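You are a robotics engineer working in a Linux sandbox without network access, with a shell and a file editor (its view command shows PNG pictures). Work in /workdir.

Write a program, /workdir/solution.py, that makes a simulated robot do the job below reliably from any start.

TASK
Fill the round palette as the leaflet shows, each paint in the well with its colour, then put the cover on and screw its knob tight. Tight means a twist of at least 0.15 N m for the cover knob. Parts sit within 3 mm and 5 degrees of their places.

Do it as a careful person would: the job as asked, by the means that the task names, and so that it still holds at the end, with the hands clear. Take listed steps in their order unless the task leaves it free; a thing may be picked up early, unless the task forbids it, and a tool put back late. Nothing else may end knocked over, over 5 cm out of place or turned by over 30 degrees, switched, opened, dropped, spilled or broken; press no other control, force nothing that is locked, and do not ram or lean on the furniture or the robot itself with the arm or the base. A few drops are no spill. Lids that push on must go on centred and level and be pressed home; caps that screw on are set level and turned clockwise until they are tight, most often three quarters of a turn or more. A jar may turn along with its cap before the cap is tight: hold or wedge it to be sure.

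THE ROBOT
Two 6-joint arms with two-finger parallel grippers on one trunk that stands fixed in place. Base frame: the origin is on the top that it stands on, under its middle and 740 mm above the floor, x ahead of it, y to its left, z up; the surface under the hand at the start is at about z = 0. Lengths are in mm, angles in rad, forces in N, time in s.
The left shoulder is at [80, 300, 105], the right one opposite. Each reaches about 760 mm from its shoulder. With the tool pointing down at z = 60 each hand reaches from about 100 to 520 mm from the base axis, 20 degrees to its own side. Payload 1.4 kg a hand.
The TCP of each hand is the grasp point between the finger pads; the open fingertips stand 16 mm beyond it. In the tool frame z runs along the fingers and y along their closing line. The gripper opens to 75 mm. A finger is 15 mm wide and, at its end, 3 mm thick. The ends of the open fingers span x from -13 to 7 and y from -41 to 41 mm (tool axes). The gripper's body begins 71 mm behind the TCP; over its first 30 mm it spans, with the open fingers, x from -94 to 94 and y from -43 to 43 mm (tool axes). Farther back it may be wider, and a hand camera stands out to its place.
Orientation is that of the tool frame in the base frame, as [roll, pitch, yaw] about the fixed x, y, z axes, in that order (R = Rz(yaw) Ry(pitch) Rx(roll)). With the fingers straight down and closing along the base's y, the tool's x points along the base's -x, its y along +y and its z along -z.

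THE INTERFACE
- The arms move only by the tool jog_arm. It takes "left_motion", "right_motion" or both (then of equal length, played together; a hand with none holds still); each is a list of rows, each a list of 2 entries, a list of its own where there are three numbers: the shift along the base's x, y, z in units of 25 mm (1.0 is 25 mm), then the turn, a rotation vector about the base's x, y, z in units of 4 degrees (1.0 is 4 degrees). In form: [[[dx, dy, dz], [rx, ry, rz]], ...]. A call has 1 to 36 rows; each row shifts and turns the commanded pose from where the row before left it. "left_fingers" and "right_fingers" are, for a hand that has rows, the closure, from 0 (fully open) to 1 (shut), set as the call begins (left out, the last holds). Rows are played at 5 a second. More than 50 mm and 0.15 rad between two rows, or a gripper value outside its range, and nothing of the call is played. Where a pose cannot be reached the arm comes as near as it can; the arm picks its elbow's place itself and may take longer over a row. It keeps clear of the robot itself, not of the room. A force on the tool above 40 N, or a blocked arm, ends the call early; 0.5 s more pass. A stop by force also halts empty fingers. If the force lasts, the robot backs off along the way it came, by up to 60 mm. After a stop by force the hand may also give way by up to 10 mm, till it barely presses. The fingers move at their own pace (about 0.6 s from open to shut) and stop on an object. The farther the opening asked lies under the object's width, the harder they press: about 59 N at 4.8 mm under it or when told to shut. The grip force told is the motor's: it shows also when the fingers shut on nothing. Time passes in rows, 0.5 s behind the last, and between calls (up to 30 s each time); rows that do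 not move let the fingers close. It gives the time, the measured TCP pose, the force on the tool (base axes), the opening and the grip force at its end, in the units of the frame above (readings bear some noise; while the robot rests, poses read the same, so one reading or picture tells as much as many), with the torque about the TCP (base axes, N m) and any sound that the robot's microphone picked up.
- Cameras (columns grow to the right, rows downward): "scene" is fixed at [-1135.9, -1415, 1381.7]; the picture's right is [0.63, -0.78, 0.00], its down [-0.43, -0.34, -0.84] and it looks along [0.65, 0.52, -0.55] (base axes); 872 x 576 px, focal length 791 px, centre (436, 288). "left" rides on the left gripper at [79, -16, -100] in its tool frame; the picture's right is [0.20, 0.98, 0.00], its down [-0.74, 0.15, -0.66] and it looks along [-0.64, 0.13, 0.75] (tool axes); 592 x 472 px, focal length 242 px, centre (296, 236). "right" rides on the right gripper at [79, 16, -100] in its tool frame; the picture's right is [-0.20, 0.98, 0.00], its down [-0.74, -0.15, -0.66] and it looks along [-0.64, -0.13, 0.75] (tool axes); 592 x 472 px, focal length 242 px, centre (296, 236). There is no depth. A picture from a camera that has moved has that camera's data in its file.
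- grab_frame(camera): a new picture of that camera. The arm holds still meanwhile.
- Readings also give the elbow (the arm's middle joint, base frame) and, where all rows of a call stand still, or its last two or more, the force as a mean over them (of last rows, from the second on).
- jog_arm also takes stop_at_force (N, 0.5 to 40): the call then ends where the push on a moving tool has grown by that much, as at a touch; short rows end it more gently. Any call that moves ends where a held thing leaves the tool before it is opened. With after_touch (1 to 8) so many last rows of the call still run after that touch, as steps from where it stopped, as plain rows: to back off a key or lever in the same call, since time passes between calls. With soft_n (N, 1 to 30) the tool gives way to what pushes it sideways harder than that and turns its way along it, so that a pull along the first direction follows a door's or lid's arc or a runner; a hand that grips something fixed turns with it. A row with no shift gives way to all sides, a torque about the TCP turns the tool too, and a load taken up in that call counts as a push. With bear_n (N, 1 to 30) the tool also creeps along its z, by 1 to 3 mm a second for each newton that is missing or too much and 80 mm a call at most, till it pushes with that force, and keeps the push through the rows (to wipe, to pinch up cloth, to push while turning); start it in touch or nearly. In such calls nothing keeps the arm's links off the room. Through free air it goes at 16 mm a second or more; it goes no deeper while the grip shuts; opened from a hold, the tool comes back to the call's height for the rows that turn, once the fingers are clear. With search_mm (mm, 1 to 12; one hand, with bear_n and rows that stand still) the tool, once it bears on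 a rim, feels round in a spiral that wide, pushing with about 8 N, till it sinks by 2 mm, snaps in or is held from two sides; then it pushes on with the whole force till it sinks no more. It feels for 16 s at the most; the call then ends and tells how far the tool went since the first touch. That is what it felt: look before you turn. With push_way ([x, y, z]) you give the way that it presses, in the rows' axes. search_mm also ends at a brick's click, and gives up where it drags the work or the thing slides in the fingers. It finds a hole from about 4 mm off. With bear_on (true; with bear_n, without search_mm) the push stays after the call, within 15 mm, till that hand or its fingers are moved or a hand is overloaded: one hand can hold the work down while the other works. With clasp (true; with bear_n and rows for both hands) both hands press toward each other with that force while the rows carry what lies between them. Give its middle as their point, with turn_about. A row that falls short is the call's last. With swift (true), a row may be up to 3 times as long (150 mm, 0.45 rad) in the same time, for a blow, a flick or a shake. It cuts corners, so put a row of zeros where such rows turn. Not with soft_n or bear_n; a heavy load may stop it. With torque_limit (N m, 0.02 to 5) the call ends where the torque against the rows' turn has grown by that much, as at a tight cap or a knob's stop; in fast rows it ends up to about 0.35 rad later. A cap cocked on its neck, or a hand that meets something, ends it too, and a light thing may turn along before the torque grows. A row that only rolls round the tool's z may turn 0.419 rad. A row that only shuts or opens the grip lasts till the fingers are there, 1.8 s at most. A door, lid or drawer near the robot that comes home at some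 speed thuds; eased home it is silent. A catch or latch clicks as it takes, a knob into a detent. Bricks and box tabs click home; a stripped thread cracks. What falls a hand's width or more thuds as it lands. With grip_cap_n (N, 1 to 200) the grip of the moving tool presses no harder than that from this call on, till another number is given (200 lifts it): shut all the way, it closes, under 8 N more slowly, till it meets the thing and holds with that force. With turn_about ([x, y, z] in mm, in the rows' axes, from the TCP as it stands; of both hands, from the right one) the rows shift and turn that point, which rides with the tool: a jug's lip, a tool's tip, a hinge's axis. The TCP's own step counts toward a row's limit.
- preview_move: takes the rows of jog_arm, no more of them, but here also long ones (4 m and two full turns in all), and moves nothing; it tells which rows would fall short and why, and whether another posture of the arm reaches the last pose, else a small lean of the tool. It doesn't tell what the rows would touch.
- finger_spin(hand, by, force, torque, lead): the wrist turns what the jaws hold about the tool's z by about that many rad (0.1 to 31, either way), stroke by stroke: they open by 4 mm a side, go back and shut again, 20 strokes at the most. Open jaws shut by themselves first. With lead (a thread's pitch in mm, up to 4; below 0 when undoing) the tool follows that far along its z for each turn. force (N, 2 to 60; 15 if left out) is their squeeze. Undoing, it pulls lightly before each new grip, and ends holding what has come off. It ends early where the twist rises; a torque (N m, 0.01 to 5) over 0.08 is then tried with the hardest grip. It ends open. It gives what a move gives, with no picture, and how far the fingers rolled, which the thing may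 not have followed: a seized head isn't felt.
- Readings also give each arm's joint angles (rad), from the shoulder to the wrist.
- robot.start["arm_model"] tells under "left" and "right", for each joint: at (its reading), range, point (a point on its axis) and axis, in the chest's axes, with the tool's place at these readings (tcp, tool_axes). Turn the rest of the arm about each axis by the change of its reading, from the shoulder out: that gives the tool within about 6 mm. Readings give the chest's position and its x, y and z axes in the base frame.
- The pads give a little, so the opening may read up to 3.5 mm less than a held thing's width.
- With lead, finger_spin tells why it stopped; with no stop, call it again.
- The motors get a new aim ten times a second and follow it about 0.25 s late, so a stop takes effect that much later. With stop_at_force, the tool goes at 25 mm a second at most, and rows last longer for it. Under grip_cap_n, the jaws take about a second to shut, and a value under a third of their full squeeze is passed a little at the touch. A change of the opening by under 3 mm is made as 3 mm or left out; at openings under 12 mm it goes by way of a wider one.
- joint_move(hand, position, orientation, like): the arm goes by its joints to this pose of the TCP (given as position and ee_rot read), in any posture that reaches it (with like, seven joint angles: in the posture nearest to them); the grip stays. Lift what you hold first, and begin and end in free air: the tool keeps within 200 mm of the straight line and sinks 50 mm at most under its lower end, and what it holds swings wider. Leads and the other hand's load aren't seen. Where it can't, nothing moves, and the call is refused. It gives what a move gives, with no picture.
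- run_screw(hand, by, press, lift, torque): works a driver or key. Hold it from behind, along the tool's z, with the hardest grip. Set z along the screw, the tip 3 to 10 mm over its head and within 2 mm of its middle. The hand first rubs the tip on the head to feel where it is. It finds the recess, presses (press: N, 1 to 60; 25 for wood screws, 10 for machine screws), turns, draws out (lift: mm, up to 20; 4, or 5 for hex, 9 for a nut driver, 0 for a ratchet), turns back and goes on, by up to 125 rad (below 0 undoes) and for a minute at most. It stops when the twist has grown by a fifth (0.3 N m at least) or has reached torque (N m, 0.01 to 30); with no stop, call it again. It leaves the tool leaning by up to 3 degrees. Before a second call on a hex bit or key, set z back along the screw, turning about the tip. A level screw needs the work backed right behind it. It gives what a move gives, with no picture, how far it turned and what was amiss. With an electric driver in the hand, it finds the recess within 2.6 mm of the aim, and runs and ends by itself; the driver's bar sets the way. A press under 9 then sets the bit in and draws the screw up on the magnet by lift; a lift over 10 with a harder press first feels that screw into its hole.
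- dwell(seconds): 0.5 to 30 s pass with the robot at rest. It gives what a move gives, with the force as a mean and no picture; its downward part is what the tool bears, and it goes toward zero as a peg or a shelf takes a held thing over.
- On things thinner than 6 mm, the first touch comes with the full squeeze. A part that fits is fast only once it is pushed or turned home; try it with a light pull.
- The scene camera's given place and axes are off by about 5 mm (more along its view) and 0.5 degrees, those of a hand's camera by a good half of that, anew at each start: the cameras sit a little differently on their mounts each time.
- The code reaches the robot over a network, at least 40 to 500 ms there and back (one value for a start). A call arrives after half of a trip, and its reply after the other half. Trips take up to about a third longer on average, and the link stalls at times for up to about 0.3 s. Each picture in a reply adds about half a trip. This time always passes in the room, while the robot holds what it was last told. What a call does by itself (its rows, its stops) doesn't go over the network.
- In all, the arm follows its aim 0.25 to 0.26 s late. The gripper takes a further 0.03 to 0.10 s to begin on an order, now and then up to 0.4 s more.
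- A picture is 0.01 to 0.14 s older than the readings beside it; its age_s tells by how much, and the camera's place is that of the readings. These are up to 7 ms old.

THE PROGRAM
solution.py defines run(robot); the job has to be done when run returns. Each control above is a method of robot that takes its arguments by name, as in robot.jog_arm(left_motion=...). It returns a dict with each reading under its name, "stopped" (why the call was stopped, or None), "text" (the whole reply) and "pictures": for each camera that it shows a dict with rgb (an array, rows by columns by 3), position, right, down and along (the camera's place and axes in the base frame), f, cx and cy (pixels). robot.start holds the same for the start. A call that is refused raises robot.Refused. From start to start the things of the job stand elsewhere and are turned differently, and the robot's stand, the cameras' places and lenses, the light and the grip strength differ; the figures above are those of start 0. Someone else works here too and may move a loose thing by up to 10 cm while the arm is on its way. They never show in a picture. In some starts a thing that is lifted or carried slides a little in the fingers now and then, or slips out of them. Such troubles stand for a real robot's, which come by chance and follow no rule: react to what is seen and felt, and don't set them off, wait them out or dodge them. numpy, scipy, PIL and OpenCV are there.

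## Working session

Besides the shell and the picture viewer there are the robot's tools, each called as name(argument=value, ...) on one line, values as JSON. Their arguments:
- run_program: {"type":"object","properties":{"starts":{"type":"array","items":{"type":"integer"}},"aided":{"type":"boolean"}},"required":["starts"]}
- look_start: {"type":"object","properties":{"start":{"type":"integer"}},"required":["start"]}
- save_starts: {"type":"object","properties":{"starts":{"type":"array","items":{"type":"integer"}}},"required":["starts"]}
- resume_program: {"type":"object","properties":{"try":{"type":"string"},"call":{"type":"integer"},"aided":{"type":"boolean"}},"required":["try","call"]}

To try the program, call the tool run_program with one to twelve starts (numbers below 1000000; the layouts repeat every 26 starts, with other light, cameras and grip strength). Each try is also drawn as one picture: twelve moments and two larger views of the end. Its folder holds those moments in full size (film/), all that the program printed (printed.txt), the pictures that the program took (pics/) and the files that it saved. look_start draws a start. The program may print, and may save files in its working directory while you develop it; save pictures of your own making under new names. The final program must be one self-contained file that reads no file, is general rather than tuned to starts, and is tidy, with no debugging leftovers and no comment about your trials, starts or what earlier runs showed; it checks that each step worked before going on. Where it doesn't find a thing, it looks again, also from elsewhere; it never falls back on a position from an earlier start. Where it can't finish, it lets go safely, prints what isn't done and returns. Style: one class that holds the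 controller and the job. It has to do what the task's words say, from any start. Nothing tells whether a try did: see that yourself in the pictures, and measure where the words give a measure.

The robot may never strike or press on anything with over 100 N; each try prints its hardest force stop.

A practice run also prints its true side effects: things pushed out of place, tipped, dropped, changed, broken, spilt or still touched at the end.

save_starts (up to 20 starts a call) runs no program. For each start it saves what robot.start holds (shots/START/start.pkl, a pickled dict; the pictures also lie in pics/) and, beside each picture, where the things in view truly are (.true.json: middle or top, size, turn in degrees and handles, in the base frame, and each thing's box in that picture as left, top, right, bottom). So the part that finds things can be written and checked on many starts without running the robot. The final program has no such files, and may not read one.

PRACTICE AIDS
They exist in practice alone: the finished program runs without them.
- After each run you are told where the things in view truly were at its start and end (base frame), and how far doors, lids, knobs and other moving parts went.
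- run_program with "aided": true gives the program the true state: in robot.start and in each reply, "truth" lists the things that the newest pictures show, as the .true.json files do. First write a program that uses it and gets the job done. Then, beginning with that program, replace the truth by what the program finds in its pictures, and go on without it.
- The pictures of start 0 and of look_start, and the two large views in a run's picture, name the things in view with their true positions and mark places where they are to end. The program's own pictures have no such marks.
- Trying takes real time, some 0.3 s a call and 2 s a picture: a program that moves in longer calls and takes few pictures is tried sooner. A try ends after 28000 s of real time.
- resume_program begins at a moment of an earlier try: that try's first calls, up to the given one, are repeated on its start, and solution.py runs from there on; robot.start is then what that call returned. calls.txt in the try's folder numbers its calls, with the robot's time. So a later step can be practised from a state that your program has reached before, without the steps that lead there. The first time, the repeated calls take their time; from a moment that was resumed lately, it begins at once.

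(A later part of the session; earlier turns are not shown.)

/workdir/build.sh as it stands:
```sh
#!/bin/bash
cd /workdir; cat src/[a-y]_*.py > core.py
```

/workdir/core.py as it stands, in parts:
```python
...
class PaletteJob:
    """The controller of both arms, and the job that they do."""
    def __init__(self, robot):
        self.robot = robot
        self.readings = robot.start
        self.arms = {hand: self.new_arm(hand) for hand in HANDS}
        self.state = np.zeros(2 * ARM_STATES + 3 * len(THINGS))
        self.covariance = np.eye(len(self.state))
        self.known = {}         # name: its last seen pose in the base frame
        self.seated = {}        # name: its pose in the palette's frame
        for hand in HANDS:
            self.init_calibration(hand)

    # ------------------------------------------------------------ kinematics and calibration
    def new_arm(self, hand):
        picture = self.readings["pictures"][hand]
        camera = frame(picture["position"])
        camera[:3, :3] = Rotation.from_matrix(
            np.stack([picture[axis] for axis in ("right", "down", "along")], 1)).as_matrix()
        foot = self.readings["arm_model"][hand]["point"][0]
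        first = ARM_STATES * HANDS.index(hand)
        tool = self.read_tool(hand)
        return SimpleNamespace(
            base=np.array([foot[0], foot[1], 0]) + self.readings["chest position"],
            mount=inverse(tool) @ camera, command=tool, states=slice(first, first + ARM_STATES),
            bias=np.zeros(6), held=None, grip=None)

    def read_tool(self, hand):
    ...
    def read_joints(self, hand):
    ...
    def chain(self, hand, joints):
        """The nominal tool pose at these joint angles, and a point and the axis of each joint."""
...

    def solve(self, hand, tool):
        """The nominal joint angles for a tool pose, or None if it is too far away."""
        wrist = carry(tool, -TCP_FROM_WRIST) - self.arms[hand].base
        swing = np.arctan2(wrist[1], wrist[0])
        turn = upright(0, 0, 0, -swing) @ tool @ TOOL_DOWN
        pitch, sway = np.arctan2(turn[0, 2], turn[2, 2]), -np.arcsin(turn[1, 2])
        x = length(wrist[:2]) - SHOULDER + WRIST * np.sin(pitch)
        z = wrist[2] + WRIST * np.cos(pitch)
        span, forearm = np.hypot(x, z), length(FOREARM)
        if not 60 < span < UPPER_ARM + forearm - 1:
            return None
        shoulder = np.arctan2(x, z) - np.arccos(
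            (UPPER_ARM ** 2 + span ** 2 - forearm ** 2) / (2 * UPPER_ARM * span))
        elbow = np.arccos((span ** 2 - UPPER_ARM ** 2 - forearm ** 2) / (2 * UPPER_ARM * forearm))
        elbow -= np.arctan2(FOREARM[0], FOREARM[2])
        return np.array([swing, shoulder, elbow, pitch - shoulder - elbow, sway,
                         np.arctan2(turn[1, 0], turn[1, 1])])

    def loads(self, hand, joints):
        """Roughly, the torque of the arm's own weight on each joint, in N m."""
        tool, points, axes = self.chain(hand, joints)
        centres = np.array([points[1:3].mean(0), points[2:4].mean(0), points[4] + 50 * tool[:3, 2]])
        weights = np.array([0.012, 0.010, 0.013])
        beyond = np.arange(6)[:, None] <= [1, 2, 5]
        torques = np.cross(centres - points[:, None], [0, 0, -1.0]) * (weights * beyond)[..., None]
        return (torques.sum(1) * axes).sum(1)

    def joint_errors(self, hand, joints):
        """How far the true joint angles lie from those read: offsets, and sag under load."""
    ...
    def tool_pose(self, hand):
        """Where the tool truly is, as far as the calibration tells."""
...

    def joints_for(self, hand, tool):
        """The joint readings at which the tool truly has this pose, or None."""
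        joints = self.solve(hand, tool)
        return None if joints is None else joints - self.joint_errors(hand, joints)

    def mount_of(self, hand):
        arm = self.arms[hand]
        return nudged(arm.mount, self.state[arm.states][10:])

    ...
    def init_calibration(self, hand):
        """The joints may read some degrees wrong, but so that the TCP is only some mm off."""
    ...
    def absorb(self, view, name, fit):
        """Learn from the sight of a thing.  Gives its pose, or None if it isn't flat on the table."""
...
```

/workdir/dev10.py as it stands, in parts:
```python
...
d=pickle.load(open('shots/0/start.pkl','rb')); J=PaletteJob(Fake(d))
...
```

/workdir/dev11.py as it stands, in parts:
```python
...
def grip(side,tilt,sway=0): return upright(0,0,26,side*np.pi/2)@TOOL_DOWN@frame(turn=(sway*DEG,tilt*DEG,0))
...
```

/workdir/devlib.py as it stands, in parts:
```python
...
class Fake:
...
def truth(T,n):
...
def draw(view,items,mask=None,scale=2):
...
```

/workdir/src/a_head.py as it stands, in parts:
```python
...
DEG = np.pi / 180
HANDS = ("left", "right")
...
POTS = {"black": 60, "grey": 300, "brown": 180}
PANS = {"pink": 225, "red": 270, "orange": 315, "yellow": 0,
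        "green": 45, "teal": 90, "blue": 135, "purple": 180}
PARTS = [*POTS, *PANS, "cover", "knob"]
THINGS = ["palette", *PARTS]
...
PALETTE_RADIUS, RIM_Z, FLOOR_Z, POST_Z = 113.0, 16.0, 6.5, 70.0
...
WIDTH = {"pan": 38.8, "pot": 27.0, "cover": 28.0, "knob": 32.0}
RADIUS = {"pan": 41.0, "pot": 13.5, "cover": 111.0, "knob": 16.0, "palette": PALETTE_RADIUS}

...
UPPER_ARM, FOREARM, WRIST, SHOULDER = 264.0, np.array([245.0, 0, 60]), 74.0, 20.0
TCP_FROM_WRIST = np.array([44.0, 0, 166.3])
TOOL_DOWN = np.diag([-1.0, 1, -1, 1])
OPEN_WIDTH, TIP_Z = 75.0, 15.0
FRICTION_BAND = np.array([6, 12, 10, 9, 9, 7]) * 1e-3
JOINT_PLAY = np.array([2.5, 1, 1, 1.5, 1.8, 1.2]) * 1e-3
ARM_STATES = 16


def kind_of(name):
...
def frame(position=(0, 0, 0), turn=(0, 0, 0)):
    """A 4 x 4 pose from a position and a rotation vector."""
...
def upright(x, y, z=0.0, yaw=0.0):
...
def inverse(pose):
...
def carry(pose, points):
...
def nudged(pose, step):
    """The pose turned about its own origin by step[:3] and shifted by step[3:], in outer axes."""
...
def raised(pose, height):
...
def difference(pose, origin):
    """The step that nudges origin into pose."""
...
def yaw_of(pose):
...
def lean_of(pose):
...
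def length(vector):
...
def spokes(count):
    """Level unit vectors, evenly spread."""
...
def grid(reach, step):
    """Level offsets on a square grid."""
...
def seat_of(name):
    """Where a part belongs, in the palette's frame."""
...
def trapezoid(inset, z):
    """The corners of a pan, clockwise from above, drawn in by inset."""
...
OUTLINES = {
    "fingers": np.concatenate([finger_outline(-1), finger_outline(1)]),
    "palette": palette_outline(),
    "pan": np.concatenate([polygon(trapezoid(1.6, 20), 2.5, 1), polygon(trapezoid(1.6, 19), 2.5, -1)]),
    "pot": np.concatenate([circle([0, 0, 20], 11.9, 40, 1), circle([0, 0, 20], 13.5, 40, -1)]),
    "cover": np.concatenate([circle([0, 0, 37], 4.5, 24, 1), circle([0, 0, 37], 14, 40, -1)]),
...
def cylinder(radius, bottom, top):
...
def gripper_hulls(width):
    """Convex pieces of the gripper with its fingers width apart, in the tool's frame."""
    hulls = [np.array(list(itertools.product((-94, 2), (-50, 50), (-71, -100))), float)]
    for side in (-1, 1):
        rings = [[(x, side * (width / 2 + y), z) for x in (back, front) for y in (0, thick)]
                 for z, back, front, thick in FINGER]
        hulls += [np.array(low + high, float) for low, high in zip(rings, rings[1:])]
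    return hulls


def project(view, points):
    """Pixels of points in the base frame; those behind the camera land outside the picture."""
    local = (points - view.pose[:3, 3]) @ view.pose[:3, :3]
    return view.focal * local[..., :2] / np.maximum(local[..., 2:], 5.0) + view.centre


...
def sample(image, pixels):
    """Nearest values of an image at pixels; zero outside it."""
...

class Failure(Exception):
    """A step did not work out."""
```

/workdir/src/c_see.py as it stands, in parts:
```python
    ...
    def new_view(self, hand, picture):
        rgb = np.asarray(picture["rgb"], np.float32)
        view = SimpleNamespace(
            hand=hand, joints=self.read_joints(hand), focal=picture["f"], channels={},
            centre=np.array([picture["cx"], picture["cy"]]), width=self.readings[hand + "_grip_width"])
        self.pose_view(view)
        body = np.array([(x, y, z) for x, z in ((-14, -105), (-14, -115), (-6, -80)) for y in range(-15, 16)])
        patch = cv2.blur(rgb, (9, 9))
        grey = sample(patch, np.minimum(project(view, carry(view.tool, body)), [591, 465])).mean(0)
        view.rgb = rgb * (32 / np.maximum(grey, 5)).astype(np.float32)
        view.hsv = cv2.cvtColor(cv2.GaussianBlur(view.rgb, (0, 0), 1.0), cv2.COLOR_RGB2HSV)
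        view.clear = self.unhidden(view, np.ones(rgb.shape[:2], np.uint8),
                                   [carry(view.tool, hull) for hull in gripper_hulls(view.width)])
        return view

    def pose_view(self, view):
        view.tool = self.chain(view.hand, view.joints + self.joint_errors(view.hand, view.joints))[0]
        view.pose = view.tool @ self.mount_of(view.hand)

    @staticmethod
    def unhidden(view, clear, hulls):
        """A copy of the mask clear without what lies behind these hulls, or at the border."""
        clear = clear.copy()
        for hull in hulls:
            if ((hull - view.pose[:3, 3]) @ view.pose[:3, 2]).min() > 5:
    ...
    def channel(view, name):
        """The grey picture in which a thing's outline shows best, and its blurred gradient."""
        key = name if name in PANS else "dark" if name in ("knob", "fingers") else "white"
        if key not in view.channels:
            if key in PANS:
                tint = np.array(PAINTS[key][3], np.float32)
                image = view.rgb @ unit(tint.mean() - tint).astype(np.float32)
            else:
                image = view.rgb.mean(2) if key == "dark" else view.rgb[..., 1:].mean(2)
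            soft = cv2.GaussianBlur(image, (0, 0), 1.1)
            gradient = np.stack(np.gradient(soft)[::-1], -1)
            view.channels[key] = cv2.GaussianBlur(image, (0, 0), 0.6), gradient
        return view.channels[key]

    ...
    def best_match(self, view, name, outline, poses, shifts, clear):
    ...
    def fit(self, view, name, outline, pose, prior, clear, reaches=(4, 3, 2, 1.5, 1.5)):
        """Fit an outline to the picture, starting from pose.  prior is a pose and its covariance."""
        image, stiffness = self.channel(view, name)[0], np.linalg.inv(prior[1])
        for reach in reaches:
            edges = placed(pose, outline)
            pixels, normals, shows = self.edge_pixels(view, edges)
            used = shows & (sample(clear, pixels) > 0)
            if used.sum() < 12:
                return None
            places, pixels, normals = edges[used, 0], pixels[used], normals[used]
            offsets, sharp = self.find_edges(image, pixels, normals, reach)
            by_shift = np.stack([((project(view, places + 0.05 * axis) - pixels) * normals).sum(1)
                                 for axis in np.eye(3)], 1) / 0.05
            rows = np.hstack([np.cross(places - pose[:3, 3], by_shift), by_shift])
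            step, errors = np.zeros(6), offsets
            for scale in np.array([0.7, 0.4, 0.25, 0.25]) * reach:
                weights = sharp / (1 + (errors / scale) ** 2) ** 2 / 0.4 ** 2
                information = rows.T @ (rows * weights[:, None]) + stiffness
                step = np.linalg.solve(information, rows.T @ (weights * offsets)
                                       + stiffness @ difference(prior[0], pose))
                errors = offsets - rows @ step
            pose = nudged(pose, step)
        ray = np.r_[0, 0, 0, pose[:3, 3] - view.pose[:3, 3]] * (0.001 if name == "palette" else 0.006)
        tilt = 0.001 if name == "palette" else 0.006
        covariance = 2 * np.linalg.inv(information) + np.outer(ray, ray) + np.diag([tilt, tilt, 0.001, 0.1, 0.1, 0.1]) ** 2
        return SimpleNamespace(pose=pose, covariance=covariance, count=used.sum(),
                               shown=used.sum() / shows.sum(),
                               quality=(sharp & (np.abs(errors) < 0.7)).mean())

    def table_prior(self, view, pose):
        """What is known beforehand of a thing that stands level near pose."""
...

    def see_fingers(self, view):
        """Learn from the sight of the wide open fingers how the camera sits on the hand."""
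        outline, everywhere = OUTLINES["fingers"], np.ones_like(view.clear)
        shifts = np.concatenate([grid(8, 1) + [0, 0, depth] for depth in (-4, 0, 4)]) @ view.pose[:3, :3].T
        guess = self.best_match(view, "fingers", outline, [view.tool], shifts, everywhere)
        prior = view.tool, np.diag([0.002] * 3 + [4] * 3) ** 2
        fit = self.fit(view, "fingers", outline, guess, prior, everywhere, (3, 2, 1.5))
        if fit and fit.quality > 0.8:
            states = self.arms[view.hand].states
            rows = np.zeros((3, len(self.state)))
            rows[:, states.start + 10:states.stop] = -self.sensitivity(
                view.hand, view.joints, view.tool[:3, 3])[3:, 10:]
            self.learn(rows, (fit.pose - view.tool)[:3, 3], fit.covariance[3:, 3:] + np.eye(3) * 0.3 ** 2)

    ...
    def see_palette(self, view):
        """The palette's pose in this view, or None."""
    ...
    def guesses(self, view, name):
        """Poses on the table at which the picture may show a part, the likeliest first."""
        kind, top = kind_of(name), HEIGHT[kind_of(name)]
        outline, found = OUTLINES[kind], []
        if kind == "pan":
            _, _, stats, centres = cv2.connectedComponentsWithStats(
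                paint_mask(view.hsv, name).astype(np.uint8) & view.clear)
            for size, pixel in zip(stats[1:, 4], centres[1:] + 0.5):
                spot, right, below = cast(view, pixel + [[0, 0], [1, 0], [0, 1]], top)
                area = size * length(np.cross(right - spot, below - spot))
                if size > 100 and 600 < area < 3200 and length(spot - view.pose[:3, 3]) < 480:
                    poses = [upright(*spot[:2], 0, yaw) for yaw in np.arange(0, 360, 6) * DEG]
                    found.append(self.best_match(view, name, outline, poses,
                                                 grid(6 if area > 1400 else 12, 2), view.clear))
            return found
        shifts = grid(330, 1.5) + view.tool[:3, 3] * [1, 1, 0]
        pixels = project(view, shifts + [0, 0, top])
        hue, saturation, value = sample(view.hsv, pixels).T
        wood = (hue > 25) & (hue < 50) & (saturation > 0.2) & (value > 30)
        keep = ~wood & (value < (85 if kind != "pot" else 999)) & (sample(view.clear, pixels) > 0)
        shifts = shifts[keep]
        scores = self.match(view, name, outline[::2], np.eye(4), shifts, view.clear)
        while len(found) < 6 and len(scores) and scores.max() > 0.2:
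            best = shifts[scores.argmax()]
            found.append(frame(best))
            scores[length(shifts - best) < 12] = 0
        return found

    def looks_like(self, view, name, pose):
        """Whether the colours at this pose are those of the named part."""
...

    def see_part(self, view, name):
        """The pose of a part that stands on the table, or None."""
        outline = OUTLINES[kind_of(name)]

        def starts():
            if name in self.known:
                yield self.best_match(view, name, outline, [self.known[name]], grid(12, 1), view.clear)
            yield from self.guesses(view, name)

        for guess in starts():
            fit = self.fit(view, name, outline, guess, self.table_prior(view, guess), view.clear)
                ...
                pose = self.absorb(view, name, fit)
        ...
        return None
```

View /workdir/tmp/a.png

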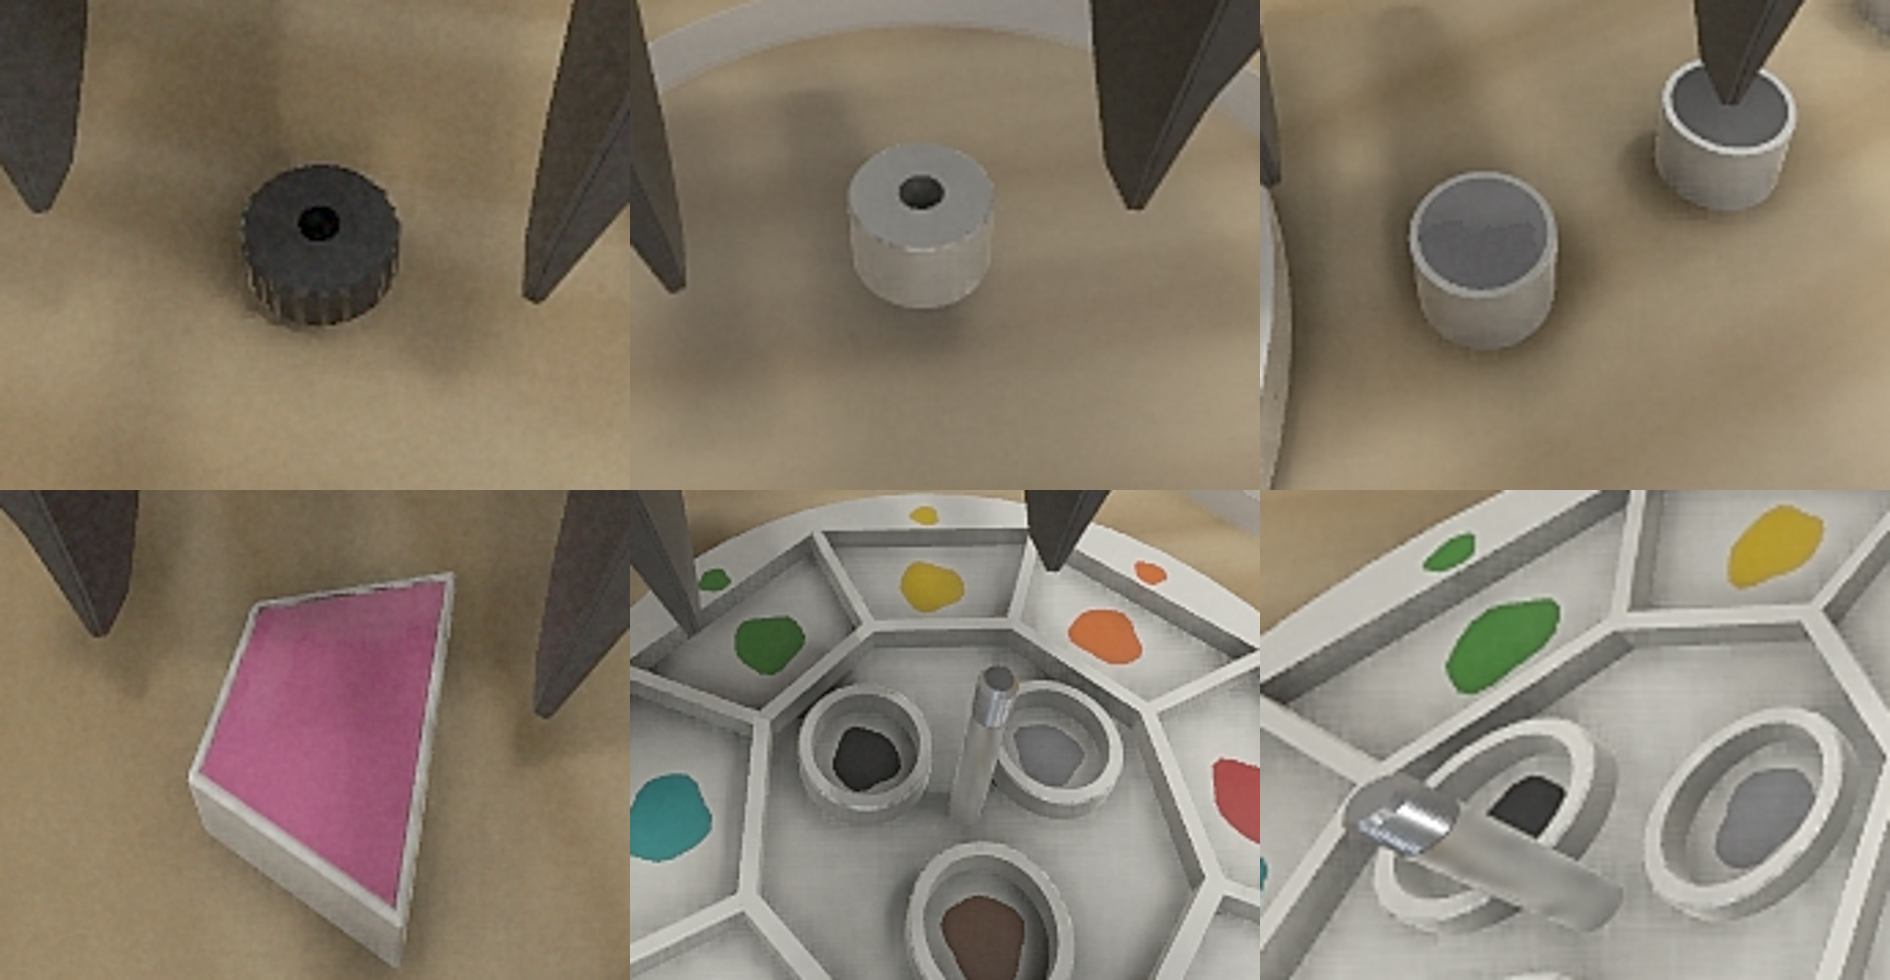

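```bash
cd /workdir && python3 - <<'EOF'
s=open('src/a_head.py').read()
s=s.replace('''ARM_STATES = 16
''','''JOINT_LIMITS = np.array([[-2.5, -1.4, -1.4, -3.0, -1.4, -2.0], [2.5, 2.0, 1.44, -0.07, 1.4, 2.0]])
ARM_STATES = 16
''')
s=s.replace('''RADIUS = {"pan"''','''TIPS_ABOVE_FOOT = {"pan": 10.5, "pot": 10.5, "cover": 23.0, "knob": 5.0}
RADIUS = {"pan"''')
s=s.replace("(-50, 50), (-71, -100))","(-50, 50), (-62, -100))")
s=s.replace('''def project(view, points):''','''def hold_of(name, turn, tilt=0.0, sway=0.0):
    """The tool's pose in the frame of a part that it grips."""
    tips = TIPS_ABOVE_FOOT[kind_of(name)] if tilt == sway == 0 or name == "cover" else 7.5
    return upright(0, 0, tips, turn) @ TOOL_DOWN @ frame(turn=(sway, tilt, 0)) @ frame((0, 0, -TIP_Z))


def gap_to(name, pose, points):
    """How far points lie outside the footprint of a thing."""
    local = carry(inverse(pose), points)[..., :2]
    if name in PANS:
        return length(np.maximum(np.abs(local) - np.abs(trapezoid(0, 0)[0, :2]), 0))
    return length(local) - RADIUS[kind_of(name)]


def project(view, points):''')
s=s.replace('''class Failure(Exception):''','''def wood_mask(hsv):
    return (np.abs(hsv[..., 0] - 37) < 12) & (np.abs(hsv[..., 1] - 0.37) < 0.2) & (hsv[..., 2] > 25)


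class Failure(Exception):''')
open('src/a_head.py','w').write(s)

s=open('src/b_model.py').read()
s=s.replace('''            self.init_calibration(hand)
''','''            self.arms[hand].aim = self.read_joints(hand)
            self.init_calibration(hand)
''')
s=s.replace('''        tool = self.read_tool(hand)
        return SimpleNamespace(''','''        return SimpleNamespace(''')
s=s.replace('''mount=inverse(tool) @ camera, command=tool, states=slice(first, first + ARM_STATES),
            bias=np.zeros(6), held=None, grip=None)''','''mount=inverse(self.read_tool(hand)) @ camera, states=slice(first, first + ARM_STATES),
            aim=None, held=None, grip=None, greys=[], levels=[])''')
old=s[s.index("    def solve(self, hand, tool):"):s.index("    def loads(self")]
new='''    def posture_of(self, hand, tool):
        """The swing, radius and height of the wrist, and its pitch, sway and roll."""
        wrist = carry(tool, -TCP_FROM_WRIST) - self.arms[hand].base
        swing = np.arctan2(wrist[1], wrist[0])
        turn = upright(0, 0, 0, -swing) @ tool @ TOOL_DOWN
        return np.array([swing, length(wrist[:2]), wrist[2], np.arctan2(turn[0, 2], turn[2, 2]),
                         -np.arcsin(turn[1, 2]), np.arctan2(turn[1, 0], turn[1, 1])])

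    def tool_of(self, hand, posture):
        swing, radius, height, pitch, sway, roll = posture
        return (upright(*self.arms[hand].base, swing) @ frame((radius, 0, height), (0, pitch, 0))
                @ frame(turn=(sway, 0, 0)) @ upright(0, 0, 0, roll) @ TOOL_DOWN @ frame(TCP_FROM_WRIST))

    def solve(self, hand, tool):
        """The nominal joint angles for a tool pose, or None if it is too far away."""
        swing, radius, height, pitch, sway, roll = self.posture_of(hand, tool)
        x, z = radius - SHOULDER + WRIST * np.sin(pitch), height + WRIST * np.cos(pitch)
        span, forearm = np.hypot(x, z), length(FOREARM)
        if not 60 < span < UPPER_ARM + forearm - 1:
            return None
        shoulder = np.arctan2(x, z) - np.arccos(
            (UPPER_ARM ** 2 + span ** 2 - forearm ** 2) / (2 * UPPER_ARM * span))
        elbow = np.arccos((span ** 2 - UPPER_ARM ** 2 - forearm ** 2) / (2 * UPPER_ARM * forearm))
        elbow -= np.arctan2(FOREARM[0], FOREARM[2])
        return np.array([swing, shoulder, elbow, pitch - shoulder - elbow, sway, roll])

'''
s=s.replace(old,new)
old=s[s.index("    def joints_for(self"):s.index("    def mount_of(self")]
new='''    def joints_for(self, hand, tool, margin=0.0):
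        """The joint readings at which the tool truly has this pose; None if it is out of reach."""
        joints = self.solve(hand, tool)
        if joints is None:
            return None
        joints = joints - self.joint_errors(hand, joints)
        inside = (joints > JOINT_LIMITS[0] + margin) & (joints < JOINT_LIMITS[1] - margin)
        return joints if inside.all() else None

'''
s=s.replace(old,new)
open('src/b_model.py','w').write(s)

s=open('src/c_see.py').read()
old=s[s.index("        body = np.array([(x, y, z) for x"):s.index("    def pose_view(self")]
new='''        view.clear = self.unhidden(view, np.ones(rgb.shape[:2], np.uint8),
                                   [carry(view.tool, hull) for hull in gripper_hulls(view.width)])
        arm = self.arms[hand]
        body = [(x, y, z) for x, z in ((-14, -105), (-14, -115), (-6, -80)) for y in range(-15, 16)]
        pixels = np.minimum(project(view, carry(view.tool, body)), np.array(rgb.shape[1::-1]) - 6)
        arm.greys.append(sample(cv2.blur(rgb, (9, 9)), pixels).mean(0))
        arm.levels.append(np.median(rgb[view.clear > 0, 1]))
        grey = np.sum(arm.greys, 0)
        view.rgb = rgb * (grey[1] / grey * 100 / np.median(arm.levels)).astype(np.float32)
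        view.hsv = cv2.cvtColor(cv2.GaussianBlur(view.rgb, (0, 0), 1.0), cv2.COLOR_RGB2HSV)
        return view

'''
s=s.replace(old,new)
s=s.replace('''image = view.rgb.mean(2) if key == "dark" else''','''image = 2 * view.rgb.mean(2) if key == "dark" else''')
s=s.replace('''        hue, saturation, value = sample(view.hsv, pixels).T
        wood = (hue > 25) & (hue < 50) & (saturation > 0.2) & (value > 30)
        keep = ~wood & (value < (85 if kind != "pot" else 999)) & (sample(view.clear, pixels) > 0)
        shifts = shifts[keep]
''','''        hsv = sample(view.hsv, pixels)
        dark = hsv[:, 2] < {"pot": 150, "cover": 85, "knob": 60}[kind]
        shifts = shifts[dark & ~wood_mask(hsv) & (sample(view.clear, pixels) > 0)]
''')
s=s.replace("length(spot - view.pose[:3, 3]) < 480","length(spot - view.pose[:3, 3]) < 430")
old=s[s.index("    def see_part(self"):]
new='''    def on_wood(self, view, name, pose):
        """Whether there is bare table round a part, as there is not round its print on the leaflet."""
        reach = 41 if name in PANS else 16
        pixels = project(view, carry(pose, np.concatenate([(reach + gap) * spokes(32) for gap in (8, 22)])))
        hsv = sample(view.hsv, pixels[sample(view.clear, pixels) > 0])
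        return wood_mask(hsv).sum() > 0.35 * len(hsv) + 2

    def see_part(self, view, name, search=True):
        """The pose of a part that stands on the table, or None.  Without search, only near its place."""
        outline = OUTLINES[kind_of(name)]

        def starts():
            if name in self.known:
                yield self.best_match(view, name, outline, [self.known[name]], grid(14, 1), view.clear)
            if search:
                yield from self.guesses(view, name)

        for guess in starts():
            fit = self.fit(view, name, outline, guess, self.table_prior(view, guess), view.clear)
            if not fit or fit.shown < 0.55 or fit.quality < 0.7 or not self.looks_like(view, name, fit.pose):
                continue
            expected = name in self.known and length((fit.pose - self.known[name])[:2, 3]) < 20
            pose = self.absorb(view, name, fit) if expected or self.on_wood(view, name, fit.pose) else None
            if pose is not None:
                self.known[name] = upright(*pose[:2, 3], 0, yaw_of(pose))
                self.last_fit = fit
                return pose
        return None

    def see_all(self, view, sought=()):
        """Bring the known places up to date, and search the whole picture for the things sought."""
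        self.see_palette(view)
        loads = [arm.held for arm in self.arms.values()]
        for name in PARTS:
            if name not in self.seated and name not in loads:
                self.see_part(view, name, name in sought or name in PANS)

    def see_load(self, view):
        """Find how the held part lies in the fingers.  Tells whether it was seen there."""
        arm = self.arms[view.hand]
        outline, expected = OUTLINES[kind_of(arm.held)], view.tool @ arm.grip
        axes = np.kron(np.eye(2), view.tool[:3, :3])
        snug = np.array([0.015, 0.03, 0.03, 2.0, 0.7, 1.0])
        for slid in (False, True):
            guess = expected
            if slid:
                turns = itertools.product(np.arange(-10, 11, 5), np.arange(-30, 31, 5))
                poses = [nudged(expected, axes @ [sway * DEG, tilt * DEG, 0, 0, 0, 0]) for sway, tilt in turns]
                shifts = grid(12, 1.5)[:, [0, 2, 1]] @ view.tool[:3, :3].T
                guess = self.best_match(view, arm.held, outline, poses, shifts, view.clear)
            else:
                guess = self.best_match(view, arm.held, outline, [guess], grid(4, 1), view.clear)
            doubt = axes @ np.diag(snug * ([8, 8, 2, 4, 1, 6] if slid else 1)) ** 2 @ axes.T
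            fit = self.fit(view, arm.held, outline, guess, (expected, doubt), view.clear)
            if fit and fit.quality > 0.7:
                arm.grip = inverse(view.tool) @ fit.pose
                self.last_fit = fit
                return True
        return False

'''
s=s.replace(old,new)
open('src/c_see.py','w').write(s)
EOF
cat > src/d_move.py <<'EOF'
    # ------------------------------------------------------------ moving

    def play(self, hand, path, opening=None, **options):
        """Run an arm through these joint readings, one a row."""
        arm = self.arms[hand]
        if opening is not None:
            options[hand + "_fingers"] = float(1 - opening / OPEN_WIDTH)
        for first in range(0, len(path), 36):
            knots = [arm.aim, *path[first:first + 36]]
            rows = [[(step[3:] / 25).tolist(), (step[:3] / (4 * DEG)).tolist()]
                    for step in self.steps(hand, knots)]
            self.readings = self.robot.jog_arm(**{hand + "_motion": rows}, **options)
            arm.aim = knots[-1]
            if self.readings["stopped"] or "out of reach" in self.readings["text"]:
                arm.aim = self.read_joints(hand)
                raise Failure(f"the {hand} arm stopped: {self.readings['stopped'] or 'out of reach'}")

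    def steps(self, hand, knots):
        poses = [self.chain(hand, joints)[0] for joints in knots]
        return np.array([difference(end, start) for start, end in zip(poses, poses[1:])])

    def paced(self, hand, knots, pace):
        """Rows from the present aim through these joint readings, at most pace apart."""
        knots = np.array([self.arms[hand].aim, *knots])
        steps = self.steps(hand, knots)
        rows = np.r_[0, np.cumsum(np.maximum(length(steps[:, 3:]) / pace, length(steps[:, :3]) / 0.13))]
        ticks = np.linspace(0, rows[-1], int(rows[-1]) + 2)[1:]
        return list(np.stack([np.interp(ticks, rows, column) for column in knots.T], 1))

    def within_reach(self, hand, tool):
        """The joint readings for a pose in free air, drawn in or leant out as far as it takes."""
        posture = self.posture_of(hand, tool)
        for _ in range(100):
            joints = self.joints_for(hand, self.tool_of(hand, posture))
            if joints is not None:
                return joints
            posture[5] *= 0.998
            posture -= [0, 2, 0, 0, 0, 0] if posture[1] > 300 else [0, 1, 0, 0.008, 0, 0]
        raise Failure(f"the {hand} arm can't reach where it has to")

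    def aim_at(self, hand, tool):
        joints = self.joints_for(hand, tool)
        if joints is None:
            raise Failure(f"the {hand} arm can't reach where it has to")
        return joints

    @staticmethod
    def shaken(path, widths):
        """The path with a quick to and fro of so many friction bands, which frees the joints."""
        signs = (-1) ** np.arange(len(widths))
        return list(path + np.outer(signs * widths, FRICTION_BAND * [1, 1, -1, 1, 1, 1]))

    def settle(self, hand, tool, rows=14):
        """Go straight to a pose nearby, and come to rest exactly there."""
        arm, joints = self.arms[hand], self.aim_at(hand, tool)
        shake = self.shaken(joints, np.linspace(2.6, 0.4, rows))
        self.play(hand, self.paced(hand, [joints], 15) + shake + [joints])
        arm.aim = joints + 0.6 * (self.read_joints(hand) - joints)

    def lift(self, hand, height):
        """Raise the tool straight up."""
        tool = self.tool_pose(hand)
        knots = [self.within_reach(hand, raised(tool, z)) for z in np.linspace(0, height, 6)[1:]]
        self.play(hand, self.paced(hand, knots, 12))

    def set_fingers(self, hand, opening):
        self.play(hand, [self.arms[hand].aim] * 3, opening)

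    def travel(self, hand, goal, opening=None):
        """Go to a pose in free air: over all that stands about, and swinging close to the base."""
        arm = self.arms[hand]
        start, end = self.posture_of(hand, self.tool_pose(hand)), self.posture_of(hand, goal)
        postures = np.linspace(start, end, 41)
        swung = np.abs(postures[:, :1] - [start[0], end[0]])
        postures[:, 1] = np.minimum(postures[:, 1], ([start[1], end[1]] - 600 * swung).max(1).clip(330))
        tools = np.array([self.tool_of(hand, posture) for posture in postures])
        underside = np.array([[0, -40, TIP_Z], [0, 40, TIP_Z]])
        floor = np.full(len(tools), POST_Z + 14)
        if arm.held:
            underside = carry(arm.grip, RADIUS[kind_of(arm.held)] * spokes(12))
            if arm.held != "cover":
                floor[length(tools[:, :2, 3] - self.known["palette"][:2, 3]) > 66] = 48
        lowest = np.array([carry(tool, underside)[:, 2].min() for tool in tools])
        way = np.r_[0, np.cumsum(length(np.diff(tools[:, :2, 3], axis=0)) + abs(end[5] - start[5]))]
        floor = (floor - np.abs(way - way[:, None])).max(1)
        floor = np.minimum(floor, np.minimum(lowest[0] + 3 * way, lowest[-1] + 3 * (way[-1] - way)))
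        knots = [self.within_reach(hand, raised(tool, max(rise, 0)))
                 for tool, rise in zip(tools, floor - lowest)]
        self.play(hand, self.paced(hand, knots, 25 if arm.held else 35), opening)

    def lookout(self, hand, swing, radius, lean=0.0, roll=0.0):
        """A pose high above the table; swing and roll are in degrees towards the other arm."""
        side = DEG if hand == "right" else -DEG
        return self.tool_of(hand, [side * swing, radius, 185, -lean * DEG, 0, side * roll])

    def take_turn(self, hand):
        """Get the other arm out of this one's way."""
        if self.working != hand:
            other = HANDS[1 - HANDS.index(hand)]
            self.travel(other, self.lookout(other, -15, 240))
            self.working = hand

EOF
cat > src/e_plan.py <<'EOF'
    # ------------------------------------------------------------ planning

    def can_work(self, hand, tool, rise=24):
        """Whether an arm reaches a pose with something to spare, and the pose above it."""
        return all(self.joints_for(hand, raised(tool, z), 0.03) is not None for z in (0, rise))

    def clear_of_robot(self, hand, tool):
        """Whether the arm can go to a pose without meeting the robot's own body."""
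        if length(tool[:2, 3] - self.arms[hand].base[:2]) > 240 and length(tool[:2, 3]) > 240:
            return True
        knots = self.paced(hand, np.linspace(self.arms[hand].aim, self.aim_at(hand, tool), 12), 45)
        rows = [[(step[3:] / 25).tolist(), (step[:3] / (4 * DEG)).tolist()]
                for step in self.steps(hand, [self.arms[hand].aim, *knots[::-2][::-1]])]
        return f"{hand} hand would fall short" not in self.robot.preview_move(**{hand + "_motion": rows})

    def room(self, name, tool):
        """How far the open gripper at this pose stays from the things round the named part."""
        hulls = gripper_hulls(WIDTH[kind_of(name)] + 22) + [cylinder(20, -130, -90) + [79, 0, 0]]
        points = carry(tool, np.concatenate(hulls))
        gaps = [25.0, points[:, 2].min() + 10]
        for other, pose in self.known.items():
            if other != name and other not in self.seated:
                top = {"palette": 27, "cover": 19}.get(other, 20)
                gaps.append(np.hypot(gap_to(other, pose, points).clip(0), (points[:, 2] - top).clip(0)).min())
        return min(gaps)

    def seat_turns(self, name, hold):
        """The turns about its axis at which a part held so may be fitted, the best first."""
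        if name in PANS:
            return [0.0]
        if name in POTS:
            yaws = np.array([0, 180, 12, -12, 168, 192]) * DEG
        else:
            swing = self.posture_of("right", self.known["palette"] @ hold_of(name, 0))[0]
            yaws = swing - yaw_of(self.known["palette"]) + np.array([0, 30, -30, 60, -60, 90, -90]) * DEG
        return yaws - yaw_of(hold @ TOOL_DOWN)

    def seat_for(self, name, hold):
        """The pose in the palette's frame at which the right hand can fit a part held so, or None."""
        rise = 28 if name in PANS else POST_Z + 8 - seat_of(name)[2, 3]
        for turn in self.seat_turns(name, hold):
            seat = seat_of(name) @ upright(0, 0, 0, turn)
            if self.can_work("right", self.known["palette"] @ seat @ hold, rise):
                return seat
        return None

    def holds(self, hand, name, pose, slants):
        """The ways in which a hand can grip a part at pose, each with what it costs."""
        turns = np.array([-90, 90] if name in PANS else range(0, 360, 15)) * DEG
        found = []
        for turn, (tilt, sway) in itertools.product(turns, slants):
            hold = hold_of(name, turn, tilt * DEG, sway * DEG)
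            if self.can_work(hand, pose @ hold):
                room, roll = self.room(name, pose @ hold), self.posture_of(hand, pose @ hold)[5]
                if room > 2:
                    found.append((abs(tilt) + 3 * abs(sway) + 4 * abs(roll) + 150 / room, hand, hold))
        return found

    def fitting_holds(self, name, pose):
        """The holds from which the right hand can go on to fit the part, the best first."""
        found = sorted(self.holds("right", name, pose, [(0, 0)]), key=lambda way: way[0])
        return (hold for _, _, hold in found if self.seat_for(name, hold) is not None)

    def free_spot(self, hand, name, hold):
        """Where a hand can set down a part held so, for the right hand to take and fit it; or None."""
        spots = grid(240, 20) + [200, -140, 0]
        gaps = np.min([gap_to(other, pose, spots) for other, pose in self.known.items()
                       if other != name and other not in self.seated], 0) - RADIUS[kind_of(name)]
        reach = length(spots[:, :2] - self.arms["right"].base[:2])
        usable = (gaps > 4) & (reach > 210) & (spots[:, 0] > 170) & (spots[:, 0] < 345)
        costs = 600 / gaps.clip(1, 40) + np.abs(reach - 330) / 6 + length(spots - self.known[name][:3, 3]) / 30
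        turns = np.arange(0, 360, 15) * DEG
        for spot in spots[usable][np.argsort(costs[usable])]:
            ways = []
            for pose in (upright(*spot, turn) for turn in turns):
                if self.can_work(hand, pose @ hold) and self.room(name, pose @ hold) > 6:
                    ways.append((abs(self.posture_of(hand, pose @ hold)[5]), pose))
            for _, pose in sorted(ways, key=lambda way: way[0])[:None if name in PANS else 1]:
                if all(next(self.fitting_holds(name, pose @ upright(0, 0, 0, turn)), None) is not None
                       for turn in (0, -0.15, 0.15)):
                    return pose
        return None

    def plan_grip(self, name):
        """Which hand is to take a part and how, and whether it can then be fitted at once."""
        pose = self.known[name]
        for hold in itertools.islice(self.fitting_holds(name, pose), 8):
            if self.clear_of_robot("right", pose @ hold):
                return "right", hold, True
        sways = (0, -6, 6, -12, 12) if name in PANS else (0,)
        slants = list(itertools.product(range(-40, 41, 8), sways))
        ways = [way for hand in HANDS for way in self.holds(hand, name, pose, slants)]
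        for _, hand, hold in sorted(ways, key=lambda way: way[0])[:60]:
            if self.clear_of_robot(hand, pose @ hold) and self.free_spot(hand, name, hold) is not None:
                return hand, hold, False
        raise Failure("there is no way to take it and bring it to its seat")

EOF
cat > src/f_job.py <<'EOF'
    # ------------------------------------------------------------ the job

    def survey(self, wanted):
        """Look round the table until the wanted things are found."""
        lookouts = [("right", swing, radius, lean) for swing, radius, lean in (
            (25, 300, 0), (45, 230, 10), (0, 250, 10), (-35, 230, 10), (-20, 330, 0), (-70, 200, 0),
            (-110, 190, 0), (60, 330, 0), (85, 200, 0))]
        lookouts += [("left", swing, radius, lean) for swing, radius, lean in (
            (10, 300, 15), (35, 330, 15), (55, 300, 5), (30, 200, 0), (-10, 220, 0))]
        for hand, *lookout in lookouts:
            missing = [name for name in wanted if name not in self.known]
            if any((name in PANS or name == "knob") == (hand == "left") for name in missing):
                self.take_turn(hand)
                self.travel(hand, self.lookout(hand, *lookout), OPEN_WIDTH)
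                self.see_all(self.look(hand), missing)

    def pick(self, hand, name, hold):
        """Take a part from the table.  Tells whether it lay where it was expected."""
        arm, width, pose = self.arms[hand], WIDTH[kind_of(name)], self.known[name]
        self.take_turn(hand)
        self.travel(hand, raised(pose @ hold, 36), width + 22)
        for height in (36, 20, 0, 0, 0):
            if height < 36:
                self.settle(hand, raised(pose @ hold, height), 8 if height else 12)
            view = self.look(hand)
            if height == 36:
                self.see_all(view, [name])
            seen = self.see_part(view, name)
            if seen is None:
                del self.known[name]
                return False
            if length((seen - pose)[:2, 3]) > 25:
                return False
            pose = upright(*seen[:3, 3], yaw_of(seen if name in PANS else pose))
            error = difference(view.tool, pose @ hold)
            if height == 0 and length(error[3:5]) < 1.5 and abs(error[5]) < 1.0:
                break
        arm.held, arm.grip = name, inverse(view.tool) @ pose
        arm.grip[1, 3] = 0
        self.set_fingers(hand, 0)
        if abs(self.readings[hand + "_grip_width"] - width) > 5:
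            raise Failure("the fingers did not close on it")
        self.lift(hand, 30)
        if not self.see_load(self.look(hand)):
            raise Failure("it is not in the fingers")
        return True

    def release(self, hand, gap):
        arm = self.arms[hand]
        self.set_fingers(hand, WIDTH[kind_of(arm.held)] + 2 * gap)
        arm.held = None

    def set_down(self, hand):
        """Put the held part on a free spot where the right hand can take it."""
        arm = self.arms[hand]
        name = arm.held
        spot = self.free_spot(hand, name, inverse(arm.grip))
        if spot is None:
            raise Failure("there is no free spot for it")
        self.travel(hand, raised(spot @ inverse(arm.grip), 34))
        view = self.look(hand)
        self.see_all(view)
        self.see_load(view)
        self.settle(hand, raised(spot @ inverse(arm.grip), 0.5), 6)
        self.release(hand, 8)
        self.known[name] = spot
        self.lift(hand, 30)

    def fetch(self, name):
        """Get a part into the right hand, held so that it can be fitted."""
        for _ in range(6):
            self.survey(["palette", name])
            if name not in self.known or "palette" not in self.known:
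                raise Failure("it is nowhere to be seen")
            hand, hold, ready = self.plan_grip(name)
            if self.pick(hand, name, hold):
                if ready:
                    return
                self.set_down(hand)
        raise Failure("it could not be taken")

    def begin(self):
        self.working = None
        for hand in HANDS:
            picture = self.readings["pictures"][hand]
            self.see_fingers(self.new_view(hand, picture))
            self.see_all(self.new_view(hand, picture), THINGS)
        self.survey(THINGS)
EOF
cat > src/z_dev.py <<'EOF'


import pickle, time
np.set_printoptions(suppress=True, linewidth=170, precision=2)
def tname(n): return {'palette':'round palette','cover':'palette cover','knob':'cover knob'}.get(n) or f"{n} paint {kind_of(n)}"
class Spy:
    def __init__(s, robot):
        s.robot, s.start, s.Refused, s.n, s.truth, s.log = robot, robot.start, robot.Refused, 0, {}, []
    def __getattr__(s, name):
        def call(**kw):
            r = getattr(s.robot, name)(**kw); s.n += 1
            for t in r.get('truth') or []: s.truth[t['name']] = t
            s.log.append((s.n, name, kw, {k: v for k, v in r.items() if k != 'pictures'}))
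            return r
        return call
    def where(s, n):
        t = s.truth.get(tname(n))
        return None if t is None else upright(*t['centre'][:2], t['foot_top_z'][0], (t['yaw'] + (90 if n == 'palette' else 0)) * DEG)
def show(p): return 'None' if p is None else f"{p[:3,3]} yaw {yaw_of(p)/DEG:.1f} lean {lean_of(p)/DEG:.1f}"
def showd(d): return f"rot {d[:3]/DEG} pos {d[3:]}"
class Dev(PaletteJob):
    def note(s, *a): print(f"[{s.robot.n} t={s.readings['time']:.0f}]", *a, flush=True)
    def see_load(s, view):
        before = s.arms[view.hand].grip; ok = super().see_load(view); a = s.arms[view.hand]
        s.note('load', a.held, ok, showd(difference(a.grip, before)), 'q %.2f' % s.last_fit.quality, 'w', view.width)
        return ok
    def plan_grip(s, name):
        t = time.time(); r = super().plan_grip(name)
        s.note('plan', name, r[0], r[2], show(r[1] @ TOOL_DOWN), 'at', show(s.known[name]), '%.1fs' % (time.time() - t)); return r
    def settle(s, hand, tool, rows=14):
        super().settle(hand, tool, rows); s.note('settle', showd(difference(s.tool_pose(hand), tool)))
    def look(s, hand):
        v = super().look(hand)
        s.views.append(dict(n=s.robot.n, hand=hand, readings={k: x for k, x in s.readings.items() if k != 'pictures'}, state=s.state.copy(), cov=s.covariance.astype(np.float32), known=dict(s.known), seated=dict(s.seated), held=s.arms[hand].held, grip=s.arms[hand].grip))
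        return v
    def dump(s):
        pickle.dump((s.robot.start, s.robot.log, s.views), open('log.pkl', 'wb'))
    views = []
EOF
cat > src/z_exp1.py <<'EOF'
def run(robot):
    spy = Spy(robot); J = Dev(spy)
    try:
        J.begin()
        for n in THINGS:
            J.note(n, show(J.known.get(n)), 'true', show(spy.where(n)))
        for name in ('black', 'yellow', 'teal'):
            J.fetch(name); a = J.arms['right']
            seat = J.seat_for(name, inverse(a.grip))
            J.travel('right', raised(J.known['palette'] @ seat @ inverse(a.grip), 30 if name in PANS else 72))
            for h in (26, 15, 15, 15):
                v = J.look('right'); P = J.see_palette(v); J.note('pal', show(P), J.last_fit.quality); J.see_load(v)
                J.note('rel', showd(difference(inverse(P @ seat) @ v.tool @ a.grip, np.eye(4))))
                J.settle('right', raised(P @ seat, h) @ inverse(a.grip))
            v = J.look('right'); P = J.see_palette(v); J.see_load(v)
            J.note('rel', showd(difference(inverse(P @ seat) @ v.tool @ a.grip, np.eye(4))))
            q1 = J.aim_at('right', raised(P @ seat, 0) @ inverse(a.grip))
            J.play('right', J.shaken(np.linspace(a.aim, q1, 20), np.full(20, 1.3)) + [q1])
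            v = J.look('right'); P = J.see_palette(v); J.see_load(v)
            J.note('IN?', showd(difference(inverse(P @ seat) @ v.tool @ a.grip, np.eye(4))), J.readings['right_contact_force'])
            J.release('right', 4); J.seated[name] = seat; J.lift('right', 30 if name in PANS else 70); J.look('right')
    finally:
        J.dump()
EOF
cat > mk.sh <<'EOF'
#!/bin/bash
cd /workdir; ./build.sh; cat core.py src/z_dev.py src/z_$1.py > solution.py; python3 -c "import solution"
EOF
chmod +x mk.sh; ./mk.sh exp1; python3 dev10.py | cut -c1-250
```

```text
0 right 1.5s  palette:[0.7 1.4 0. ] q0.98 cover:[-9.8  5.6  0.3] q1.00
1 right 0.9s  palette:[-4.6  5.6  0.1] q0.98 red:[ 4.7 -0.6 -0.9] q1.00 orange:[ 9.2 -2.3 -0.8] q1.00 green:[ 6.1 -2.9 -0.6] q1.00 purple:[ 6.4  3.6 -0.6] q1.00 cover:[-6.9  8.3 -0.7] q1.00
2 right 1.0s  palette:[-2.3  2.4  0.3] q0.98 red:[ 0.6  0.3 -1.1] q1.00 cover:[-7.4  8.7 -0.8] q0.97
3 right 0.8s  palette:[-5.   2.4  0.1] q0.95 red:[-3.3 -2.8 -1.4] q1.00 cover:[-13.2   6.9  -0.6] q1.00
4 right 1.3s  palette:[-8.8 -1.7  0.3] q0.96 yellow:[-8.1 -3.1 -0.9] q1.00 green:[-8.6 -1.7 -1.1] q1.00 blue:[-6.9 -2.  -0.3] q1.00 purple:[-7.  -1.5 -0.4] q0.98
5 right 1.2s  palette:[-8.2 -1.   0.3] q0.95 pink:[-9.  -4.4 -0.6] q1.00 red:[-8.9 -2.  -1.1] q1.00 purple:[-7.1 -2.7 -0.5] q0.97
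6 right 0.8s  palette:[-7.9 -2.3  0.3] q0.96 black:[-4.9  6.8 -0.1] q0.97 grey:[-5.5  3.6 -0.2] q1.00 brown:[-4.9  9.3 -0.1] q0.80 cover:[-9.5  7.7 -0.9] q1.00
7 right 1.1s  palette:[-8.5 -1.8  0.3] q0.96
8 right 1.2s  palette:[-8.9 -0.4  0.2] q0.96 red:[-13.1   0.   -1.4] q1.00 orange:[-13.8   2.6  -1.2] q0.98 cover:[-16.2  15.6   0.2] q0.98
9 right 0.8s  palette:[-8.3 -2.3  0. ] q0.98 green:[-9.7 -2.3 -1.9] q1.00
10 right 1.3s  palette:[-7.6 -2.   0.3] q1.00 green:[-8.9 -2.3 -1.1] q1.00 cover:[-12.2  11.6   1.1] q0.93
11 right 0.6s  palette:[-7.7 -2.6 -0.1] q1.00 cover:[-11.1   0.8   0.4] q0.93
12 right 0.5s  cover:[-11.   -1.8   0.4] q0.83
13 right 0.4s  palette:[-7.6 -3.8 -0.6] q0.95 black:[-7.4 -2.2 -0.1] q1.00 brown:[-7.8 -1.2  0.5] q1.00 cover:[-11.8  -0.3  -0.1] q1.00
14 right 0.4s  palette:[-8.2 -2.2 -0.3] q0.91 black:[-8.2 -0.5 -0.5] q1.00 brown:[-7.7  0.4 -0.1] q1.00
15 right 0.5s  palette:[-7.8 -1.4  0. ] q0.94 black:[-6.4 -0.1 -0.3] q0.96 brown:[-6.1  0.7 -0.2] q1.00
16 right 0.5s  palette:[-7.8 -1.5  0. ] q0.94 black:[-6.3 -0.3 -0.2] q0.96 brown:[-6.   0.5 -0.2] q1.00
17 left 0.6s  pink:[-8.4 -4.   0.1] q1.00 red:[-7.5 -4.   0.3] q1.00 orange:[-5.2 -2.5 -0. ] q1.00 purple:[-7.4 -4.1  0.1] q0.90 knob:[-4.4  1.  -0.1] q0.72
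18 left 0.6s  pink:[-6.6 -1.3  0.1] q1.00 orange:[-4.4 -1.3  0.1] q1.00 green:[-4.2 -4.3  0.4] q1.00 purple:[-7.4 -4.2  0.1] q0.99 knob:[-4.8  1.1 -0.2] q0.72
19 left 0.6s  pink:[-9.2 -2.   0.6] q1.00 orange:[-7.1  0.3  0.9] q1.00 green:[-6.8 -1.7  0.9] q1.00 purple:[-10.5  -3.    0.6] q0.88
20 left 0.6s  pink:[-9.5  2.3  0.1] q1.00 teal:[-11.7   2.8  -0. ] q1.00 knob:[-5.  10.4 -0.5] q0.79
21 left 0.5s  pink:[-10.    2.8  -0. ] q1.00 orange:[-8.7  4.8  0.2] q1.00 teal:[-13.    3.3   0.1] q1.00 knob:[-9.5  7.6 -0.7] q0.72
22 left 0.4s  orange:[-9.2  1.2  0. ] q1.00 knob:[-10.5   2.7  -0.6] q0.76
[  -15.35    -3.39    11.65    20.82    49.06    46.2     -0.48     1.91     8.23     9.07     2.76    -3.46    -0.81 -2025.08  -413.54   974.91] [    5.16    -6.81     9.32     6.06    -5.99    30.13     0.63     2.93     9.57     0.3     -0.2     -
```

```bash
cd /workdir && cat > dev12.py <<'EOF'
from devlib import *
L=pickle.load(open('runs/004_start0/log.pkl','rb'))
d=pickle.load(open('shots/0/start.pkl','rb')); J=PaletteJob(Fake(d))
for h in HANDS: J.see_fingers(J.new_view(h,d['pictures'][h]))
ims=[]
for i,(h,g,r) in enumerate(L):
    if h=='scene': continue
    J.readings=r; v=J.new_view(h,g['pictures'][h]); J.see_all(v,THINGS)
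    if i in (6,13,14,15,16):
        for gs in J.guesses(v,'grey'):
            f=J.fit(v,'grey',OUTLINES['pot'],gs,J.table_prior(v,gs),v.clear)
            if f and f.quality>.6: print(i,f.pose[:3,3],'%.2f %.2f'%(f.quality,f.shown),J.looks_like(v,'grey',f.pose),np.round(J.last_colour,2))
    for n in ('knob','cover','black','red','pink'):
        if i in (12,14,22,20):
            p=J.see_part(v,n)
            if p is not None:
                im=draw(v,[(OUTLINES[kind_of(n)],p)],None,5); c=(np.array([592,472])-project(v,carry(p,[0,0,15])))*5
                ims.append(cv2.getRectSubPix(im,(460,460),tuple(c)))
ims=(ims+ims)[:8]
cv2.imwrite('tmp/a.png',np.vstack([np.hstack(ims[:4]),np.hstack(ims[4:])]))
EOF
python3 dev12.py
```

```text
6 [ 204.89 -428.23   -2.93] 0.97 1.00 False [0.02 0.25]
6 [ 218.43 -499.85   -1.7 ] 0.78 1.00 False [0.3  0.48]
6 [ 203.49 -371.63   -4.26] 1.00 1.00 True [0.03 0.57]
13 [ 202.17 -372.82   -3.15] 1.00 1.00 False [0.05 0.52]
13 [ 202.98 -432.28   -3.02] 1.00 1.00 False [0.02 0.28]
13 [ 216.27 -508.81   -2.27] 1.00 1.00 False [0.39 0.42]
14 [ 202.2  -371.67   -2.95] 0.96 1.00 False [0.03 0.51]
14 [ 215.23 -504.12    0.44] 1.00 0.59 False [0.37 0.45]
15 [ 204.11 -430.32   -3.69] 0.96 1.00 False [0.02 0.29]
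15 [ 217.61 -506.72   -3.54] 1.00 1.00 False [0.38 0.43]
15 [ 203.18 -371.11   -3.46] 1.00 0.75 False [0.04 0.54]
16 [ 204.14 -430.46   -3.54] 0.96 1.00 False [0.02 0.28]
16 [ 217.71 -506.98   -3.46] 1.00 1.00 False [0.4  0.43]
16 [ 203.22 -371.11   -3.23] 1.00 0.72 False [0.04 0.53]
```

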